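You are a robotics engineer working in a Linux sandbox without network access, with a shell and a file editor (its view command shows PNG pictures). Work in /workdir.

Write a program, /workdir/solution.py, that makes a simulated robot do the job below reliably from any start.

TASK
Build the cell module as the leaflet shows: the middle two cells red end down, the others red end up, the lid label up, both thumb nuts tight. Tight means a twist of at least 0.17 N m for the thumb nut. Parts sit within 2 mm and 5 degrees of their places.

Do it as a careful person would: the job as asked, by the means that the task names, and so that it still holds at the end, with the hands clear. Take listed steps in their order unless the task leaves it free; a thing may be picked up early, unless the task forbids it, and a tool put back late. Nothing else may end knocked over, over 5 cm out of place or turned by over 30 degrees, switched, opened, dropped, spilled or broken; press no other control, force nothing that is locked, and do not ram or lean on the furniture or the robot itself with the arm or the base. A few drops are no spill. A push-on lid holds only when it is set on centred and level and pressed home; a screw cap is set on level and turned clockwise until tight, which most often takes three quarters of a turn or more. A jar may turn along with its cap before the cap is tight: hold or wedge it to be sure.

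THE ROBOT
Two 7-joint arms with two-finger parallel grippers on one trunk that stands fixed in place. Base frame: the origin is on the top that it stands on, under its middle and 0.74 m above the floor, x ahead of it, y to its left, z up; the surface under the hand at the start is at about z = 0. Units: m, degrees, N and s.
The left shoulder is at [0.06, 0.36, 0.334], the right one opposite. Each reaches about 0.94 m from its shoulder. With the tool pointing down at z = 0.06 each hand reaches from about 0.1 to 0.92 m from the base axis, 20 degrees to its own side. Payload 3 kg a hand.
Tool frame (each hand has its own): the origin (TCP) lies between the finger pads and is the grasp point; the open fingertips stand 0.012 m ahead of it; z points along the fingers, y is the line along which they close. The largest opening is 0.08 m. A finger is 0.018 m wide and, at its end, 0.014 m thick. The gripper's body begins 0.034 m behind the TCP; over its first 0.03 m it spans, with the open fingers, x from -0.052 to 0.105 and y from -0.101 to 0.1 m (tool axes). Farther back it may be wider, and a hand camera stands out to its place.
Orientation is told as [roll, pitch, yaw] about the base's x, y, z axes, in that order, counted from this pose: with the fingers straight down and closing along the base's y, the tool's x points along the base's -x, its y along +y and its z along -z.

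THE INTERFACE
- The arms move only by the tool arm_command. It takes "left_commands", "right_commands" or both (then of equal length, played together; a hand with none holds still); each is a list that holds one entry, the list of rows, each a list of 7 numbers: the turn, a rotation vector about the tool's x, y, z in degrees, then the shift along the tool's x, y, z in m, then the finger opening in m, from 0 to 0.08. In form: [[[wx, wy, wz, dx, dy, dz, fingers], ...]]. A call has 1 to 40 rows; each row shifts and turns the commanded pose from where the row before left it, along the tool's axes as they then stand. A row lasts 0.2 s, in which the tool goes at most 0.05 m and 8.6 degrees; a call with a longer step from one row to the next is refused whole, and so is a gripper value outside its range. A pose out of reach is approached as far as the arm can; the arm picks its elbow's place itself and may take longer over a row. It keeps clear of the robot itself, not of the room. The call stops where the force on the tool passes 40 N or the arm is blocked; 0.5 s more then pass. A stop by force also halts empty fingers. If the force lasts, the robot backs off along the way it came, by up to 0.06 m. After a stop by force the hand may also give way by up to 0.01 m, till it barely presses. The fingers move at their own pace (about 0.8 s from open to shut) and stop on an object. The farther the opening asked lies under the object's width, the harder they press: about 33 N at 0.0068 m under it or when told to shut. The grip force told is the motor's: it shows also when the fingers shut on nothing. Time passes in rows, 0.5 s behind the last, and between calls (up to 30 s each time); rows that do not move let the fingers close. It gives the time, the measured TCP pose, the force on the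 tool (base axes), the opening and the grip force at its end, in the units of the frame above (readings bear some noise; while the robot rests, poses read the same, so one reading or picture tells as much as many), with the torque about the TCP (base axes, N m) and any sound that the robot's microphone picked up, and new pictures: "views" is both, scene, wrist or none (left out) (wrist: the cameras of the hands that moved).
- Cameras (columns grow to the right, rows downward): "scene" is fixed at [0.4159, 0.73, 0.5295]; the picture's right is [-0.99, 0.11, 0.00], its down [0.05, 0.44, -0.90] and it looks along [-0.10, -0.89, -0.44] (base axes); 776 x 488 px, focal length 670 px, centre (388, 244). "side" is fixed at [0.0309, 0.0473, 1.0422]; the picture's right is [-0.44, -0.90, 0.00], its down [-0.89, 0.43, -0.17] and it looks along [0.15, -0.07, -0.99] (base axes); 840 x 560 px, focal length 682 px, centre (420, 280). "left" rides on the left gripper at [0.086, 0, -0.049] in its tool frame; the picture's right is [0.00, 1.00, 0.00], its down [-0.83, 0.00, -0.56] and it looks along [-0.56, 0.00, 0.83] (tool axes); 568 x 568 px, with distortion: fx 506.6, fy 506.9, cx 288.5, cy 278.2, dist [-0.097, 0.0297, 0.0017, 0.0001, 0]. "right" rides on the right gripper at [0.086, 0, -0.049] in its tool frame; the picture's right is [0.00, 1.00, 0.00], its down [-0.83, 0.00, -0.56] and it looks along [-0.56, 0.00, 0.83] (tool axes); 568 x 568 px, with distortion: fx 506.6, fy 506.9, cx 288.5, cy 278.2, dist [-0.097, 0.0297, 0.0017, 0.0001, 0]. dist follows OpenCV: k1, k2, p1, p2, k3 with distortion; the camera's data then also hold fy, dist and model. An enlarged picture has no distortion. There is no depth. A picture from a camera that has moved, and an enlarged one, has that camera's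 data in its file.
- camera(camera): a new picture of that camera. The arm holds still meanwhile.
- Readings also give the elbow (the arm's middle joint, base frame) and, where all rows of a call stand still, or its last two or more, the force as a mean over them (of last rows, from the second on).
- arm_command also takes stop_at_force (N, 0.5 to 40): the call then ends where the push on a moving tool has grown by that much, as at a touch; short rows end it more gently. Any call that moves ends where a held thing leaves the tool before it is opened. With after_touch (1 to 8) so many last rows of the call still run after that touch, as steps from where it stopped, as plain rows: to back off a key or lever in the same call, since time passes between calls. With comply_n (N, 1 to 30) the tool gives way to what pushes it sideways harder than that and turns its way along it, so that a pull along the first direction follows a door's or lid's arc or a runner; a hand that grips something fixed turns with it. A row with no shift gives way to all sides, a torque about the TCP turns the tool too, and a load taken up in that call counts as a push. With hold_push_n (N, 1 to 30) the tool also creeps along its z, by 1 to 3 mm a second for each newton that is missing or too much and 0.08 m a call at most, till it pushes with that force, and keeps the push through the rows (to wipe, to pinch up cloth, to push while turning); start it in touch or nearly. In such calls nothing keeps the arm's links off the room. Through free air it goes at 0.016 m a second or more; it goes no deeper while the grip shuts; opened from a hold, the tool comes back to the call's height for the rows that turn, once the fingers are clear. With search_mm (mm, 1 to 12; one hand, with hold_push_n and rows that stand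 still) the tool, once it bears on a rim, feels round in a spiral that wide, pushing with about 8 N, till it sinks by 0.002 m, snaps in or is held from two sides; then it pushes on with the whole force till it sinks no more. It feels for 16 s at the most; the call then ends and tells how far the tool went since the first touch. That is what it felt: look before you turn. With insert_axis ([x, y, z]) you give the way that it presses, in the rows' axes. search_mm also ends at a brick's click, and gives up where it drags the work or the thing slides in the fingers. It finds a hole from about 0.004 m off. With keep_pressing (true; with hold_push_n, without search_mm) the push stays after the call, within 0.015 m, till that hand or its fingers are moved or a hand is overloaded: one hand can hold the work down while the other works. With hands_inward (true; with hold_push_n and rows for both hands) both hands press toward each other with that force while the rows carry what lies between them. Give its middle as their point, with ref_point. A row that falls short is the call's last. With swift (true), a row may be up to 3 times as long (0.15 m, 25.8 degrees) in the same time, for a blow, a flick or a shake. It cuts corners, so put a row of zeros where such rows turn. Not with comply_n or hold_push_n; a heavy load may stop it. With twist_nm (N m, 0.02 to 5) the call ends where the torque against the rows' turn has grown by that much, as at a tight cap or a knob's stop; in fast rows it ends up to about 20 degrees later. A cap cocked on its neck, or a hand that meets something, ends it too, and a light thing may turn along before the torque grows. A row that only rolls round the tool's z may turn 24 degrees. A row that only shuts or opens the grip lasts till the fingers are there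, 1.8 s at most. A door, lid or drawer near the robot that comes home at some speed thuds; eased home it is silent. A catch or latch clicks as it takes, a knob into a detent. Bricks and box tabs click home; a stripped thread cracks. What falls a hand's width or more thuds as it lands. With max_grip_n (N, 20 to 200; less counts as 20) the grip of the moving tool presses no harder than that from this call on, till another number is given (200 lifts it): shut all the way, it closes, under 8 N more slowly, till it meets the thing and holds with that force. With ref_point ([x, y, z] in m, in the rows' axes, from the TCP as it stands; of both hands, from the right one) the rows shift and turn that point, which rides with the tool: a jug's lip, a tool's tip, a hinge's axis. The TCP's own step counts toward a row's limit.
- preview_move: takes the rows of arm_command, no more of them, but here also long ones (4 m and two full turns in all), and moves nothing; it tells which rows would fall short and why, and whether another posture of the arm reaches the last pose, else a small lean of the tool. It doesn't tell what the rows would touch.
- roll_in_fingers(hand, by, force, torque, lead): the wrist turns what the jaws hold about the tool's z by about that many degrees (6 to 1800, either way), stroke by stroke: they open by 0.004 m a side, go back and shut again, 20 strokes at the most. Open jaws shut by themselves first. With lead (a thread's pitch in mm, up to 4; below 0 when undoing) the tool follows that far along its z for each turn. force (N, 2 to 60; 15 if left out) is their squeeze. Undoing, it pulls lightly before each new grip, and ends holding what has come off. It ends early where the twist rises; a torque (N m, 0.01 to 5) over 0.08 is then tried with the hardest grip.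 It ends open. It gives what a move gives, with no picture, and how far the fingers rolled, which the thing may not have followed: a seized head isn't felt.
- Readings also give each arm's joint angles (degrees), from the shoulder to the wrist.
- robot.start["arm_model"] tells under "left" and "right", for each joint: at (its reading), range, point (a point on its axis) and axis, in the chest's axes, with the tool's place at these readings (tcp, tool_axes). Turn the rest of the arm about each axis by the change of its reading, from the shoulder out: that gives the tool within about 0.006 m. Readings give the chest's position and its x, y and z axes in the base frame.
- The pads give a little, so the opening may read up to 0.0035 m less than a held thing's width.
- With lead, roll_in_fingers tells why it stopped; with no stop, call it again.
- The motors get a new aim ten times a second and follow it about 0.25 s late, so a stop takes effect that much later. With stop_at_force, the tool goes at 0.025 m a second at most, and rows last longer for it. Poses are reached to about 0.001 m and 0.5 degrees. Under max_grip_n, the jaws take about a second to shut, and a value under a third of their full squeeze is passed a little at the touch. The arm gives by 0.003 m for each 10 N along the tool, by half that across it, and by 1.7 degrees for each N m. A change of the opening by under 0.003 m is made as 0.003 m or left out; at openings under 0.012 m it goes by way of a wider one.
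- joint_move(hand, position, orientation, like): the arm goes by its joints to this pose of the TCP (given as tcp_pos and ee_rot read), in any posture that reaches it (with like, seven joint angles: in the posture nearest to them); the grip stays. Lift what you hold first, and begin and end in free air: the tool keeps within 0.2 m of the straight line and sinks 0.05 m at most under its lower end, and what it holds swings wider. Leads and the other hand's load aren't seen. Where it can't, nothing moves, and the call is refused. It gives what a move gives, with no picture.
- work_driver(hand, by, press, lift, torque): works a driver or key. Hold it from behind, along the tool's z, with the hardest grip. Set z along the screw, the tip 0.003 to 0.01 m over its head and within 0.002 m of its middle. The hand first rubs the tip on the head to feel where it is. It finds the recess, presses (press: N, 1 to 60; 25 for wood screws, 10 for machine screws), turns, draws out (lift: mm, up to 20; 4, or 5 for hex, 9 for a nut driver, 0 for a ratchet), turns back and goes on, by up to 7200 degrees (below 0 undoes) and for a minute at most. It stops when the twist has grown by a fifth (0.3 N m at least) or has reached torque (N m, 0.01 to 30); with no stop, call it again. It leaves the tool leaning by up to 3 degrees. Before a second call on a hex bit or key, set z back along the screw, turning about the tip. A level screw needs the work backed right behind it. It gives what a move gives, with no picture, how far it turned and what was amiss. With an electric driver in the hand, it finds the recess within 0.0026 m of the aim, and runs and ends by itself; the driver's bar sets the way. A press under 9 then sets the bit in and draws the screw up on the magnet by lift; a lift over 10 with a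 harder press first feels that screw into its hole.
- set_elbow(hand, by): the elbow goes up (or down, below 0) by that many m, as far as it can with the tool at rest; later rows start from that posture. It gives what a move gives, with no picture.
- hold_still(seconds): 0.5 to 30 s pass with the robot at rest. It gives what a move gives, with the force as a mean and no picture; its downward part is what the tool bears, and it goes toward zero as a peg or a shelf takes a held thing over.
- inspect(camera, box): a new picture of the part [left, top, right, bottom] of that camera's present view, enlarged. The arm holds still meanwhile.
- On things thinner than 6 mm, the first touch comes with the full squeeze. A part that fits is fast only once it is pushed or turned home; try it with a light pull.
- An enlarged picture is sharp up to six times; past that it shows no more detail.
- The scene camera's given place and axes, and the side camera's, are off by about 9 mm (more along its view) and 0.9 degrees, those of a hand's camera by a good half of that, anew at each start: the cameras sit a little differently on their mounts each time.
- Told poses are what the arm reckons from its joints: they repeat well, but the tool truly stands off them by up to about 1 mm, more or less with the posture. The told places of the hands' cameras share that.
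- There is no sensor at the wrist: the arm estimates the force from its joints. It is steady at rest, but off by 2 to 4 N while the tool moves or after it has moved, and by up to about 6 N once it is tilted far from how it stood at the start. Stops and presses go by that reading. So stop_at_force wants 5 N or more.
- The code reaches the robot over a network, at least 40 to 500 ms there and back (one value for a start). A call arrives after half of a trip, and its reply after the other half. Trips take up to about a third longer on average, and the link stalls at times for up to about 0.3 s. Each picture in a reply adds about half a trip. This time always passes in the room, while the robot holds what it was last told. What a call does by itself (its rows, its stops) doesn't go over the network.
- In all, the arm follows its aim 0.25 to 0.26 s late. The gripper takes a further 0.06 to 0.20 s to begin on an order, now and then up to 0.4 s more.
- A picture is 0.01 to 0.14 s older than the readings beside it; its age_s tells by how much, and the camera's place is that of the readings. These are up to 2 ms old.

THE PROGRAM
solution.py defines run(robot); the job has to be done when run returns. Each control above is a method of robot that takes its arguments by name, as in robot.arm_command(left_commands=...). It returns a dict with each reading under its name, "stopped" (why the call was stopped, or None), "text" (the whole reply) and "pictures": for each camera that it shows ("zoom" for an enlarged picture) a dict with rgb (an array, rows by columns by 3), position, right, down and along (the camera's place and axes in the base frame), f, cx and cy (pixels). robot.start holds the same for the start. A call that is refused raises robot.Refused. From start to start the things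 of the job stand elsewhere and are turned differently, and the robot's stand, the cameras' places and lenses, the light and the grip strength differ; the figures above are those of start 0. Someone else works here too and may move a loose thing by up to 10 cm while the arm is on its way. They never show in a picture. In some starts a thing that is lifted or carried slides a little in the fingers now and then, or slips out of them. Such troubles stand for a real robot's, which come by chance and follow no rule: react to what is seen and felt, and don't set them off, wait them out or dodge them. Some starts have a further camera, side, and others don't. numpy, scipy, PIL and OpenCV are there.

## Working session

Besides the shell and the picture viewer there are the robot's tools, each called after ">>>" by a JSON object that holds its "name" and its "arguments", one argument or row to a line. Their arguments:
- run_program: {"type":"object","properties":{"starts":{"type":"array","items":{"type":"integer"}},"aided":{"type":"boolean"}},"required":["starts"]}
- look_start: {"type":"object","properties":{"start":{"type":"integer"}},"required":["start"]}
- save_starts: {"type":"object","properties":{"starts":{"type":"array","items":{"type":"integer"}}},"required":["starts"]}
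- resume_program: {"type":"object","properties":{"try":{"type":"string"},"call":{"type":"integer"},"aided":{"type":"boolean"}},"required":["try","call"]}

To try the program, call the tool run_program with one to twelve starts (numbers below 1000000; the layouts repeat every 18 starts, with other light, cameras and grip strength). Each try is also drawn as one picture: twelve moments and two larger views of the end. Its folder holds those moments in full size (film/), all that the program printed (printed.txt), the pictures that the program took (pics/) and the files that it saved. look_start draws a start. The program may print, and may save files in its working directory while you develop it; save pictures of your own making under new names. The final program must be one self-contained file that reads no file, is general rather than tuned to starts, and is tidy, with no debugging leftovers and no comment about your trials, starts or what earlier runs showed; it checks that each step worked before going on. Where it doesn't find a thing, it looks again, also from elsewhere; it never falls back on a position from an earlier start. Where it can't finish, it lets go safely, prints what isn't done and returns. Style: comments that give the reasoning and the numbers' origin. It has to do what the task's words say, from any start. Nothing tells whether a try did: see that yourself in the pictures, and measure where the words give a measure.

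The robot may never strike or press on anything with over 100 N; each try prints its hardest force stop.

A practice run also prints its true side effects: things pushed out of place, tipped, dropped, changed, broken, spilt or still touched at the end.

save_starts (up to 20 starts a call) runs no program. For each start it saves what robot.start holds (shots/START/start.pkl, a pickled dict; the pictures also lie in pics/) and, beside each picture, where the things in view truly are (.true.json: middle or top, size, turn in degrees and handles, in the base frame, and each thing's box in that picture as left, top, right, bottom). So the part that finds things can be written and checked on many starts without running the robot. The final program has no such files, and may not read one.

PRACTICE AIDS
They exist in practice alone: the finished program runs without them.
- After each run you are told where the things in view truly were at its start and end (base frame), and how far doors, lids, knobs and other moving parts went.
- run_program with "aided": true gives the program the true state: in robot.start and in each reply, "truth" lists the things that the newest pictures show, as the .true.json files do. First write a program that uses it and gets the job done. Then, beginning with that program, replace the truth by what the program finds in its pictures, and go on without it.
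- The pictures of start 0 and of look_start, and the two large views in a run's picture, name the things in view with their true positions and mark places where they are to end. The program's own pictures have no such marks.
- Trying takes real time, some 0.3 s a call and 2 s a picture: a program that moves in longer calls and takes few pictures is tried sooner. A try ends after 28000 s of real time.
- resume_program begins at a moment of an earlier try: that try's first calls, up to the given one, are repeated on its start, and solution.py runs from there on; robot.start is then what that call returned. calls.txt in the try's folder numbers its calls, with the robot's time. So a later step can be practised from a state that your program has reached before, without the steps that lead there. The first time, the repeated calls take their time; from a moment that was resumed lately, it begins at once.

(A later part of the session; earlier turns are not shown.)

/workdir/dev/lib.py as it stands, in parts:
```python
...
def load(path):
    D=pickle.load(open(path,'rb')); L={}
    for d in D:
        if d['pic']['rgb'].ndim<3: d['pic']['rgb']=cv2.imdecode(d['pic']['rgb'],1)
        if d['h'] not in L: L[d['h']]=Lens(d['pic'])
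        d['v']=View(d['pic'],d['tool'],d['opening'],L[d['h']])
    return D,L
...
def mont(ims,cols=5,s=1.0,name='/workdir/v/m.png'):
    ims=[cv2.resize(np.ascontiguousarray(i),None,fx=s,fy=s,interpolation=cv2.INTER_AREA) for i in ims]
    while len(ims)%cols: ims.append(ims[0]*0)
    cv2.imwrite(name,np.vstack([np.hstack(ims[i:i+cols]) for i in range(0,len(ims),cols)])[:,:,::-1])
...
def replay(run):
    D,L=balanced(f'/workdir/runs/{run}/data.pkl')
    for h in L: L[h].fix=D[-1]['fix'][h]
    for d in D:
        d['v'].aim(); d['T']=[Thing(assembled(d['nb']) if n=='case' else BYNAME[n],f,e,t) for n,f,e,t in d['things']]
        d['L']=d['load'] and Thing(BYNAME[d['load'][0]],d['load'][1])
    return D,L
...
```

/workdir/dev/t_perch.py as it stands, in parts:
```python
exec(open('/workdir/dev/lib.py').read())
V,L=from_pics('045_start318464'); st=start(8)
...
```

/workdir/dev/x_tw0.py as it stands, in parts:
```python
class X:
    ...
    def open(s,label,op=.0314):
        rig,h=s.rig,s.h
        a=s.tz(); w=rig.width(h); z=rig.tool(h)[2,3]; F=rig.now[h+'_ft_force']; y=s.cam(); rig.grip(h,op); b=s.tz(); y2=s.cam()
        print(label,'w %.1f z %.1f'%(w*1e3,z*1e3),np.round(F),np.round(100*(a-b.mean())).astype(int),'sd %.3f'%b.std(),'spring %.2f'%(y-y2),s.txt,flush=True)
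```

>>> {"name": "run_program", "arguments": {
  "starts": [8,17,3,12,5,14],
  "aided": true
}}

```text
start 8: the program ran to its end; ended at 3130 s after 1618 calls; force stops 0; side effects: none; picture: runs/046_start8/film.png
truly, at the start (base frame, m): cell case middle [0.269, -0.01, 0.051], turned 0.0 degrees; battery cell middle [0.185, 0.287, 0.035], turned -9.0 degrees; battery cell middle [0.285, 0.199, 0.041], turned -100.0 degrees; battery cell middle [0.343, 0.24, 0.041], turned -100.0 degrees; battery cell middle [0.277, 0.15, 0.041], turned -100.0 degrees; battery cell middle [0.335, 0.191, 0.041], turned -100.0 degrees; battery cell middle [0.468, 0.132, 0.035], turned 45.0 degrees; contact plate middle [0.127, -0.212, 0.004], turned -33.0 degrees; module lid middle [0.285, -0.169, 0.006], turned -157.0 degrees; thumb nut middle [0.304, 0.077, 0.007], turned 98.0 degrees; thumb nut middle [0.399, -0.023, 0.007], turned -148.0 degrees; leaflet middle [0.61, 0.048, 0.133], turned -90.0 degrees; cell block middle [0.31, 0.195, 0.012], turned -100.0 degrees
truly, at the end (base frame, m): cell case middle [0.278, -0.015, 0.051], turned 1.0 degrees; battery cell middle [0.253, -0.028, 0.039], turned 7.0 degrees; battery cell middle [0.309, -0.011, 0.104], turned 141.0 degrees; battery cell middle [0.074, 0.253, 0.011], turned 99.0 degrees; battery cell middle [0.278, -0.028, 0.039], turned -114.0 degrees; battery cell middle [0.314, -0.025, 0.054], turned 53.0 degrees; battery cell middle [0.252, -0.003, 0.039], turned 76.0 degrees; contact plate middle [0.279, -0.015, 0.078], turned -179.0 degrees; module lid middle [0.277, -0.015, 0.088], turned -179.0 degrees; thumb nut middle [0.229, -0.016, 0.105], turned -93.0 degrees; thumb nut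 middle [0.253, -0.026, 0.101], turned -81.0 degrees
LOST cell 2 no hand can take a part for cell 2
LOST cell 5 cell 5 failed again and again
LOST cell 6 no hand can take a part for cell 6
LOST nut 2 no nut was found
The module is built and both nuts are tight.

start 17: the program ran to its end; ended at 1349 s after 650 calls; force stops 0; side effects: none; picture: runs/046_start17/film.png
truly, at the start (base frame, m): cell case middle [0.336, -0.642, 0.051], turned -104.0 degrees; battery cell middle [0.116, -0.155, 0.035], turned 87.0 degrees; battery cell middle [0.28, -0.251, 0.041], turned -85.0 degrees; battery cell middle [0.325, -0.197, 0.041], turned -85.0 degrees; battery cell middle [0.284, -0.3, 0.041], turned -85.0 degrees; battery cell middle [0.329, -0.246, 0.041], turned -85.0 degrees; battery cell middle [0.3, -0.368, 0.035], turned 51.0 degrees; contact plate middle [0.174, -0.452, 0.004], turned 111.0 degrees; module lid middle [0.096, -0.634, 0.006], turned 96.0 degrees; thumb nut middle [0.299, -0.424, 0.007], turned -159.0 degrees; thumb nut middle [0.302, -0.506, 0.007], turned -94.0 degrees; leaflet middle [0.524, -0.526, 0.133], turned -94.0 degrees; cell block middle [0.304, -0.248, 0.012], turned -85.0 degrees
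truly, at the end (base frame, m): cell case middle [0.221, -0.688, 0.051], turned -130.0 degrees; battery cell middle [0.228, -0.661, 0.039], turned -167.0 degrees; battery cell middle [0.247, -0.677, 0.039], turned 2.0 degrees; battery cell middle [0.231, -0.696, 0.039], turned -154.0 degrees; battery cell middle [0.212, -0.68, 0.039], turned 100.0 degrees; battery cell middle [0.196, -0.699, 0.039], turned -169.0 degrees; battery cell middle [0.214, -0.716, 0.039], turned -71.0 degrees; contact plate middle [0.383, -0.716, 0.004], turned 81.0 degrees; module lid middle [0.085, -0.635, 0.006], turned 97.0 degrees; thumb nut middle [0.299, -0.424, 0.007], turned -159.0 degrees; thumb nut middle [0.302, -0.506, 0.007], turned -94.0 degrees
LOST the plate no hand can take a part for the plate
Not done: the plate, the lid, nut 1, nut 2.

start 3: the program ran to its end; ended at 1622 s after 682 calls; force stops 0; side effects: none; picture: runs/046_start3/film.png
truly, at the start (base frame, m): cell case middle [0.285, -0.055, 0.051], turned -91.0 degrees; battery cell middle [0.101, 0.123, 0.035], turned 79.0 degrees; battery cell middle [0.308, 0.225, 0.041], turned -97.0 degrees; battery cell middle [0.364, 0.269, 0.041], turned -97.0 degrees; battery cell middle [0.302, 0.176, 0.041], turned -97.0 degrees; battery cell middle [0.358, 0.219, 0.041], turned -97.0 degrees; battery cell middle [0.437, 0.116, 0.035], turned 167.0 degrees; contact plate middle [0.21, -0.252, 0.004], turned 65.0 degrees; module lid middle [0.358, -0.243, 0.006], turned 76.0 degrees; thumb nut middle [0.279, 0.093, 0.007], turned -135.0 degrees; thumb nut middle [0.429, 0.012, 0.007], turned 61.0 degrees; leaflet middle [0.59, -0.085, 0.133], turned -89.0 degrees; cell block middle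 [0.333, 0.222, 0.012], turned -97.0 degrees
truly, at the end (base frame, m): cell case middle [0.287, -0.055, 0.051], turned -92.0 degrees; battery cell middle [0.274, -0.08, 0.039], turned 88.0 degrees; battery cell middle [0.298, -0.081, 0.039], turned 32.0 degrees; battery cell middle [0.299, -0.055, 0.039], turned -31.0 degrees; battery cell middle [0.274, -0.054, 0.039], turned -112.0 degrees; battery cell middle [0.3, -0.03, 0.039], turned 171.0 degrees; battery cell middle [0.275, -0.029, 0.039], turned -149.0 degrees; contact plate middle [0.372, -0.226, 0.016], turned 66.0 degrees; module lid middle [0.358, -0.243, 0.006], turned 76.0 degrees; thumb nut middle [0.279, 0.093, 0.007], turned -135.0 degrees; thumb nut middle [0.429, 0.012, 0.007], turned 61.0 degrees
LOST the plate the plate failed again and again
Not done: the plate, the lid, nut 1, nut 2.

start 12: the program ran to its end; ended at 2673 s after 1026 calls; force stops 0; side effects: none; picture: runs/046_start12/film.png
truly, at the start (base frame, m): cell case middle [0.1, 0.119, 0.051], turned 11.0 degrees; battery cell middle [0.119, 0.26, 0.035], turned 8.0 degrees; battery cell middle [0.243, 0.172, 0.041], turned -88.0 degrees; battery cell middle [0.291, 0.224, 0.041], turned -88.0 degrees; battery cell middle [0.245, 0.122, 0.041], turned -88.0 degrees; battery cell middle [0.293, 0.174, 0.041], turned -88.0 degrees; battery cell middle [0.401, 0.112, 0.035], turned -79.0 degrees; contact plate middle [0.183, -0.183, 0.004], turned -93.0 degrees; module lid middle [0.326, -0.216, 0.006], turned -103.0 degrees; thumb nut middle [0.268, 0.066, 0.007], turned 179.0 degrees; thumb nut middle [0.394, 0.023, 0.007], turned -71.0 degrees; leaflet middle [0.546, -0.013, 0.133], turned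 -86.0 degrees; cell block middle [0.268, 0.173, 0.012], turned -88.0 degrees
truly, at the end (base frame, m): cell case middle [0.26, -0.05, 0.051], turned -41.0 degrees; battery cell middle [0.249, -0.024, 0.039], turned 87.0 degrees; battery cell middle [0.032, -0.234, 0.01], turned 29.0 degrees; battery cell middle [0.252, -0.059, 0.039], turned 172.0 degrees; battery cell middle [0.268, -0.04, 0.039], turned -159.0 degrees; battery cell middle [0.233, -0.043, 0.039], turned -174.0 degrees; battery cell middle [0.27, -0.075, 0.039], turned -14.0 degrees; contact plate middle [0.26, -0.05, 0.078], turned -41.0 degrees; module lid middle [0.26, -0.05, 0.088], turned -41.0 degrees; thumb nut middle [0.291, 0.173, 0.027], turned 168.0 degrees; thumb nut middle [0.223, -0.017, 0.105], turned 45.0 degrees
LOST cell 6 no hand can take a part for cell 6
LOST nut 2 nut 2 failed again and again
The module is built and both nuts are tight.

start 5: the program ran to its end; ended at 1256 s after 645 calls; force stops 0; side effects: none; picture: runs/046_start5/film.png
truly, at the start (base frame, m): cell case middle [0.205, 0.005, 0.051], turned -18.0 degrees; battery cell middle [0.118, 0.143, 0.035], turned -116.0 degrees; battery cell middle [0.342, 0.165, 0.041], turned -99.0 degrees; battery cell middle [0.399, 0.207, 0.041], turned -99.0 degrees; battery cell middle [0.334, 0.116, 0.041], turned -99.0 degrees; battery cell middle [0.391, 0.157, 0.041], turned -99.0 degrees; battery cell middle [0.438, -0.095, 0.035], turned -160.0 degrees; contact plate middle [0.26, -0.174, 0.004], turned 135.0 degrees; module lid middle [0.38, -0.208, 0.006], turned -98.0 degrees; thumb nut middle [0.313, -0.062, 0.007], turned 95.0 degrees; thumb nut middle [0.403, 0.021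, 0.007], turned 112.0 degrees; leaflet middle [0.59, 0.0, 0.133], turned -95.0 degrees; cell block middle [0.367, 0.161, 0.012], turned -99.0 degrees
truly, at the end (base frame, m): cell case middle [0.205, 0.004, 0.051], turned -19.0 degrees; battery cell middle [0.185, 0.024, 0.039], turned -180.0 degrees; battery cell middle [0.177, 0.0, 0.039], turned -148.0 degrees; battery cell middle [0.201, -0.008, 0.039], turned -142.0 degrees; battery cell middle [0.209, 0.016, 0.039], turned -52.0 degrees; battery cell middle [0.224, -0.016, 0.039], turned -4.0 degrees; battery cell middle [0.232, 0.008, 0.039], turned 83.0 degrees; contact plate middle [0.313, -0.321, 0.016], turned 131.0 degrees; module lid middle [0.333, -0.347, 0.006], turned -92.0 degrees; thumb nut middle [0.313, -0.062, 0.007], turned 95.0 degrees; thumb nut middle [0.403, 0.021, 0.007], turned 112.0 degrees
LOST the plate the plate failed again and again
Not done: the plate, the lid, nut 1, nut 2.

start 14: the program ran to its end; ended at 3530 s after 1523 calls; force stops 0; side effects: bm cell4 on the floor; picture: runs/046_start14/film.png
truly, at the start (base frame, m): cell case middle [0.221, -0.041, 0.051], turned -25.0 degrees; battery cell middle [0.118, 0.224, 0.035], turned 122.0 degrees; battery cell middle [0.307, 0.155, 0.041], turned -87.0 degrees; battery cell middle [0.355, 0.207, 0.041], turned -87.0 degrees; battery cell middle [0.309, 0.105, 0.041], turned -87.0 degrees; battery cell middle [0.357, 0.157, 0.041], turned -87.0 degrees; battery cell middle [0.415, 0.053, 0.035], turned -82.0 degrees; contact plate middle [0.196, -0.209, 0.004], turned 103.0 degrees; module lid middle [0.406, -0.232, 0.006], turned -54.0 degrees; thumb nut middle [0.396, -0.035, 0.007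], turned 147.0 degrees; thumb nut middle [0.424, -0.104, 0.007], turned -7.0 degrees; leaflet middle [0.582, 0.107, 0.133], turned -87.0 degrees; cell block middle [0.332, 0.156, 0.012], turned -87.0 degrees
truly, at the end (base frame, m): cell case middle [0.267, 0.005, 0.051], turned -31.0 degrees; battery cell middle [0.252, 0.029, 0.039], turned -163.0 degrees; battery cell middle [0.239, 0.007, 0.039], turned -163.0 degrees; battery cell middle [0.273, 0.016, 0.039], turned 93.0 degrees; battery cell middle [0.261, -0.005, 0.039], turned -133.0 degrees; battery cell middle [-0.185, -0.175, -0.729], turned -112.0 degrees; battery cell middle [0.259, -0.043, 0.035], turned 123.0 degrees; contact plate middle [0.267, 0.005, 0.078], turned 149.0 degrees; module lid middle [0.267, 0.006, 0.088], turned -31.0 degrees; thumb nut middle [0.225, 0.03, 0.105], turned -34.0 degrees; thumb nut middle [0.309, -0.02, 0.105], turned -171.0 degrees
LOST cell 5 no cell was found
LOST cell 6 no cell was found
The module is built and both nuts are tight.
```

```bash
cd /workdir && for s in 3 5; do echo "== $s"; awk '/STAGE the plate/{f=1} f' runs/046_start$s/log.txt | grep -v "  load\|held w\|  case\|taken" | cut -c1-200 | head -14; done; echo "== 17"; awk '/STAGE the plate/{f=1} f' runs/046_start17/log.txt | grep -v "  load\|held w\|  case\|taken" | cut -c1-200 | head -16; echo "== 12"; awk '/STAGE nut 2/{f=1} f' runs/046_start12/log.txt | grep -v "  load\|held w\|  case\|taken" | cut -c1-200 | head -12
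```

```text
== 3
STAGE the plate [ 375. -226.  139.]
      ['heard: thud']
the plate: the plate is not in the fingers; trying again
[961|181] DROP plate tool (374.4,-226.2,139.4) from (210.0,-252.1,-0.4) now (372.0,-225.0,16.0) t0
[976|191] PICK plate (370.2,-234.9,-0.0) left yaw -114 lean 0 q[-63, 34, 0, -99, 0, 133, 97] hold (0.0,0.0,14.0) #75
      ["stopped in row 7 (left hand): the force on the tool changed by as much as was asked; the commanded pose now 
the plate: the fingers met something on the way to the plate; trying again
[1001|193] PICK plate (370.5,-233.1,0.0) left yaw 66 lean 0 q[-108, 52, 56, -96, -49, 120, -56] hold (-0.0,0.0,14.0) #76
      path left 4
the plate: the plate is not where it was; trying again
[1026|203] PICK plate (379.4,-227.2,0.0) left yaw -115 lean 0 q[-59, 34, -2, -99, 2, 133, 97] hold (0.0,0.0,14.0) #78
the plate: the plate is not where it was; trying again
[1049|215] PICK plate (370.8,-234.7,0.0) left yaw 65 lean 0 q[-107, 52, 55, -96, -49, 120, -56] hold (-0.0,0.0,14.0) #80
      path left 4
== 5
STAGE the plate [ 309. -317.  139.]
      ['heard: thud']
the plate: the plate is not in the fingers; trying again
[860|157] DROP plate tool (308.9,-317.4,139.3) from (259.9,-174.1,-0.4) now (310.0,-317.0,16.0) t0
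[872|163] PICK plate (311.2,-326.5,0.1) left yaw -50 lean 0 q[-70, 45, 0, -80, 0, 125, 25] hold (0.0,-0.0,14.0) #76
the plate: the plate is not where it was; trying again
[891|172] PICK plate (309.5,-325.4,0.0) left yaw -50 lean 0 q[-70, 45, 0, -81, 0, 125, 25] hold (0.0,-0.0,14.0) #78
the plate: the plate is not where it was; trying again
[911|182] PICK plate (304.5,-321.5,0.0) left yaw 130 lean 0 q[-71, 44, 1, -83, -1, 126, 205] hold (0.0,-0.0,14.0) #80
      ["stopped in row 7 (left hand): the force on the tool changed by as much as was asked; the commanded pose now 
the plate: the fingers met something on the way to the plate; trying again
[931|183] PICK plate (305.1,-313.6,0.1) left yaw -50 lean 0 q[-70, 42, 0, -85, 0, 127, 25] hold (-0.0,0.0,14.0) #81
      path left 4
the plate: the plate is not where it was; trying again
== 17
STAGE the plate [ 345. -644.  141.]
the plate: the plate is not in the fingers; trying again
[1161|118] DROP plate tool (345.4,-643.7,141.1) from (199.1,-531.0,0.2) now (383.0,-716.0,4.0) t0
[1188|130]   sits the plate False 0 #106
the plate: the part is not in its seat; trying again
[1245|186] EXAMINE plate (382.2,-716.0) #111 [('(382.4,-715.9,0.0)', '0', False, ' err(-0.6,0.1,0.0) tilt 0 dyaw 0.2')]
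[1245|224] DRAG case (200.0,-680.0) 76 -> 76
[1245|224] PICK case (336.1,-642.0,-0.2) right yaw 76 lean 0 q[-57, -9, 6, -151, 1, 142, -83] hold (-49.0,-0.0,75.0) #111
[1308|226] MAKE_WAY True
[1308|261] MAKE_WAY False
[1308|291] MAKE_WAY False
LOST the plate no hand can take a part for the plate
Not done: the plate, the lid, nut 1, nut 2.
[1348|291] end 114
== 12
```

```bash
cd /workdir && for s in 8 17 3 12 5 14; do echo "== $s"; grep -h "STAGE\|EXAMINE.*True\|MAKE_WAY\|LOST\|sits.*True" runs/046_start$s/log.txt | sed -E 's/^\[[0-9|]+\] +//; s/STAGE ([a-z]+ [a-z0-9]+).*/\n\1:/; s/sits.*/ok/; s/EXAMINE.*#[0-9]+ (.*)/EX\1/; s/tilt.*//' | tr '\n' '~' | sed 's/~~/\n/g; s/~/ /g' | cut -c1-210; echo; done
```

```text
== 8
 cell 1: ok MAKE_WAY False LOST cell 2 no hand can take a part for cell 2
cell 3: ok
cell 4: ok
cell 5: LOST cell 5 cell 5 failed again and again
cell 6: MAKE_WAY False MAKE_WAY False LOST cell 6 no hand can take a part for cell 6 ok
the lid: ok
nut 1: ok ok
nut 2: LOST nut 2 no nut was found 

== 17
 cell 1: ok
cell 2: ok
cell 3: ok
cell 4: ok
cell 5: ok
cell 6: ok
the plate: MAKE_WAY True MAKE_WAY False MAKE_WAY False LOST the plate no hand can take a part for the plate 

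== 3
 cell 1: ok
cell 2: ok
cell 3: ok
cell 4: ok
cell 5: ok
cell 6: EX[('(307.0,207.0,33.7)', '90', True, ' err(1.0,-1.0,-1.3)  ok
the plate: LOST the plate the plate failed again and again 

== 12
 cell 1: ok
cell 2: EX[('(264.5,169.1,33.6)', '90', True, ' err(0.5,0.1,-1.4)  ok
cell 3: ok
cell 4: ok
cell 5: ok EX[('(193.3,-169.2,18.9)', '90', True, ' err(0.3,-0.2,-0.1) 
cell 6: MAKE_WAY True MAKE_WAY False LOST cell 6 no hand can take a part for cell 6
the plate: ok
the lid: EX[('(287.5,191.5,23.3)', '0', True, ' err(0.5,0.4,-0.6)  ok
nut 1: ok ok EX[('(293.4,173.8,11.3)', '1', True, ' err(2.5,0.7,-9.2)  EX[('(287.1,169.9,21.3)', '48', True, ' err(0.2,-0.6,-1.4)  MAKE_WAY True MAKE_WAY True MAKE_WAY True MAKE_WAY True MAKE_WAY True MAKE_WAY 

== 5
 cell 1: ok
cell 2: MAKE_WAY True ok
cell 3: ok
cell 4: ok
cell 5: ok
cell 6: ok
the plate: LOST the plate the plate failed again and again 

== 14
 cell 1: ok
cell 2: ok
cell 3: ok
cell 4: ok
cell 5: EX[('(260.6,-42.9,34.7)', '148', True, ' err(-0.4,0.1,-0.3)  EX[('(260.6,-42.9,34.7)', '148', True, ' err(-0.4,0.1,-0.3)  EX[('(260.6,-42.9,34.7)', '148', True, ' err(-0.4,0.1,-0.3)  EX[('(260.6,-42.9,3
the plate: EX[('(372.3,-196.6,12.0)', '0', True, ' err(0.3,0.4,0.1)  ok
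the lid: ok
nut 1: ok ok
nut 2: ok ok 
```

```bash
cd /workdir && f(){ grep -v "  load\|held w\|  case\|taken\|path \|heard" runs/046_start$1/log.txt | awk "/$2/{f=1} f" | sed -E 's/ q\[[^]]*\]//; s/; trying again//' | cut -c1-${4:-170} | head -$3; }; echo "== 8"; f 8 "sits cell 1 True" 14; echo ...; f 8 "STAGE cell 5" 12; echo ...;  f 8 "STAGE cell 6" 9; echo "== 14";  f 14 "STAGE cell 5" 12; echo "== 12"; f 12 "sits cell 5 True" 14
```

```text
== 8
[223|46]   sits cell 1 True 0 #22
[275|142] EXAMINE cell (75.7,252.3) #26 [('(74.9,252.6,10.5)', '90', False, ' err(0.9,-0.4,-0.5) tilt 90')]
[275|225] MAKE_WAY False
LOST cell 2 no hand can take a part for cell 2
[308|226] PICK cellU (285.8,198.4,41.0) right yaw 120 lean 0 CANDLE hold (0.0,0.0,28.0) #26
STAGE cell 3 [294. 200. 188.]
cell 3: the cell is not in the fingers
[333|227] DROP cell tool (293.2,199.6,187.6) from (286.5,198.4,41.0) now (223.0,272.0,11.0) t90 (74.0,253.0,11.0) t90
[337|229] PICK cellU (186.6,286.0,34.9) right yaw 150 lean -20 CANDLE hold (9.6,0.0,26.3) #28
[369|232]   lower True dz -1.2 [0.4, 0.8, 0.1]
[374|233]   sits cell 3 True 0 #30
[374|234] PICK cellU (335.5,189.6,41.0) right yaw -150 lean 0 CANDLE hold (0.0,-0.0,28.0) #31
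STAGE cell 4 [319. 233. 188.]
cell 4: the cell is not in the fingers
...
STAGE cell 5 [279. 235. 188.]
cell 5: the cell is not in the fingers
[487|242] DROP cell tool (279.0,235.1,188.2) from (319.8,235.0,41.0) now (223.0,272.0,11.0) t90 (74.0,253.0,11.0) t90
[491|243] PICK cellU (283.9,242.6,41.0) right yaw 60 lean 0 hold (0.0,0.0,28.0) #38
      ["stopped in row 4 (right hand): the force on the tool changed by as much as was asked; the commanded pose now
[518|245]   lower False dz 29.7 [0.0, -1.2, 0.4]
      ["stopped in row 4 (right hand): the force on the tool changed by as much as was asked; the commanded pose now
[527|246]   lower False dz 29.8 [0.5, -1.0, 2.1]
      ["stopped in row 4 (right hand): the force on the tool changed by as much as was asked; the commanded pose now
[543|250]   lower False dz 29.6 [-0.3, -0.3, 3.0]
      ["stopped in row 4 (right hand): the force on the tool changed by as much as was asked; the commanded pose now
[552|250]   lower False dz 29.2 [-1.5, -1.4, -0.5]
...
STAGE cell 6 [ 281. -190.  188.]
cell 6: the cell is not in the fingers
[1645|407] DROP cell tool (280.6,-190.4,188.6) from (180.2,149.8,35.0) now (74.0,253.0,11.0) t90 (307.0,-20.0,54.0) t90
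[1649|484] MAKE_WAY False
[1649|558] MAKE_WAY False
LOST cell 6 no hand can take a part for cell 6
[1682|568] PUSH plate (127.8,-213.2,-0.0) left yaw -123 lean -10 (-75.6,48.8)
[1719|570] PICK plate (58.8,-168.0,-0.2) left yaw -33 lean 0 hold (-30.0,0.0,14.0) #156
the plate: the plate is not where it was
== 14
STAGE cell 5 [148. -51. 141.]
cell 5: the cell is not in the fingers
[733|114] DROP cell tool (148.6,-51.1,140.9) from (289.3,-176.9,10.5) now (-185.0,-175.0,-729.0) t90 (70.0,-54.0,11.0) t90
[760|127]   sits cell 5 False 0 #62
cell 5: the part is not in its seat
[772|176] DRAG case (270.0,10.0) -25 -> -25
[772|176] PICK case (221.6,-41.4,-0.1) right yaw -25 lean 0 hold (-49.0,-0.0,75.0) #64
[836|182] DRAG cellL (300.0,-230.0) -20 -> 130
[836|182] PICK cellL (69.0,-53.7,10.5) right yaw -20 lean 50 hold (14.2,0.0,27.2) #67
[888|183] PICK cellL (297.6,-231.3,10.4) left yaw -50 lean -20 hold (-20.4,0.0,14.2) #70
[933|189]   lower True dz -1.3 [-1.2, -1.1, 1.2]
[953|192]   sits cell 5 False 0 #75
== 12
[901|234]   sits cell 5 True 0 #68
[931|237] EXAMINE cell (325.9,-216.6) #75 []
[967|260] EXAMINE cell (182.9,-183.1) #79 [('(193.3,-169.2,18.9)', '90', True, ' err(0.3,-0.2,-0.1) tilt 90')]
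[967|260] PICK cellL (193.3,-169.2,18.9) left yaw 133 lean -20 CANDLE hold (-19.7,-0.0,16.1) #79
STAGE cell 6 [ 219. -168.  144.]
cell 6: the cell is not in the fingers
[1013|262] DROP cell tool (218.8,-168.9,143.3) from (193.6,-168.5,18.9) now (32.0,-234.0,10.0) t90
[1063|372] EXAMINE cell (31.1,-234.8) #85 [('(31.6,-234.0,10.5)', '90', False, ' err(-0.4,0.0,0.5) tilt 90')]
[1063|474] DRAG plate (210.0,-170.0) 87 -> 87
[1063|474] PICK plate (183.1,-183.1,0.0) left yaw -93 lean 0 CANDLE hold (-0.0,-0.0,14.0) #85
[1119|476] MAKE_WAY True
[1119|576] MAKE_WAY False
LOST cell 6 no hand can take a part for cell 6
[1151|576] PICK plate (210.1,-170.4,0.1) left yaw -93 lean 0 CANDLE hold (0.0,0.0,14.0) #88
```

```bash
cd /workdir && cat > dev/t_v.py <<'E'
exec(open('/workdir/dev/lib.py').read())
ims=[]
for run,idx in (('046_start8',(38,39,40,42,43,44)),('046_start14',(70,71,72,73,74,75))):
    D=pickle.load(open(f'/workdir/runs/{run}/data.pkl','rb'))
    for i in idx:
        im=(255*(cv2.imdecode(D[i]['pic']['rgb'],1)/255.)**.7).astype(np.uint8); cv2.putText(im,f'{run} {i}',(4,30),0,1,(255,255,0),2); ims.append(im)
mont(ims,6,.42)
E
python3 dev/t_v.py; awk '/STAGE cell 5/{f=1} f' runs/046_start14/log.txt | grep -A9 "PICK cellL (297" | cut -c1-150;  awk '/STAGE cell 5/{f=1} f' runs/046_start8/log.txt | grep "  load\|  case" | head -4 | cut -c1-150; grep -A8 -m1 "EXAMINE nut.*48" runs/046_start12/log.txt | sed -E 's/ q\[[^]]*\]//' | cut -c1-130
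```

```text
[888|183] PICK cellL (297.6,-231.3,10.4) left yaw -50 lean -20 q[-88, 23, 18, -127, 1, 168, 22] hold (-20.4,0.0,14.2) #70
[914|187]   taken 0.00 0.00 0.0 #71
[914|187]   held w 0.0206 37.7
      path left 4
[925|188]   load (-20.4,0.0,14.2) tilt -70.0 sup 0.00  err(-6.8,6.0,-60.2) tilt 16 #72
[925|189]   case (267.2,5.3) -30.4  err(0.2,0.3,0.2) tilt 0 dyaw 0.6
[933|189]   lower True dz -1.3 [-1.2, -1.1, 1.2]
[943|190]   case (266.6,6.1) -30.6  err(-0.4,1.1,0.2) tilt 0 dyaw 0.4
[948|191]   case (266.7,6.1) -30.6  err(-0.3,1.1,0.2) tilt 0 dyaw 0.4
[953|192]   case (266.5,6.2) -30.4  err(-0.5,1.2,0.2) tilt 0 dyaw 0.6
[511|244]   load (-2.8,-0.0,27.4) tilt -5.8 sup 0.06  err(10.4,-0.4,-17.4) tilt 0 #39
[511|245]   case (269.7,-10.1) -0.2  err(0.7,-0.1,0.3) tilt 0 dyaw -0.2
[520|245]   load (-2.8,-0.0,27.4) tilt -5.8 sup 0.05  err(7.9,-0.9,-18.4) tilt 6 #40
[520|246]   case (269.8,-10.1) -0.2  err(0.8,-0.1,0.3) tilt 0 dyaw -0.2
[1610|823] EXAMINE nut (293.4,173.8) #132 [('(287.1,169.9,21.3)', '48', True, ' err(0.2,-0.6,-1.4) tilt 45')]
[1610|909] DRAG case (260.0,-50.0) -41 -> -41
[1610|909] PICK case (259.4,-49.3,-0.1) right yaw 139 lean 0 hold (0.0,0.0,88.0) #132
[1656|911]   held w 0.0538 24.6
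[1666|912]   case (260.2,-49.7) -40.8  err(0.2,-0.7,0.2) tilt 0 dyaw 0.2
[1666|912] MAKE_WAY True
[1666|997] DRAG case (260.0,-50.0) -41 -> -41
[1666|997] PICK case (260.2,-49.7,-0.0) right yaw 139 lean 0 hold (0.0,-0.0,88.0) #135
[1711|998]   held w 0.0538 24.9
```

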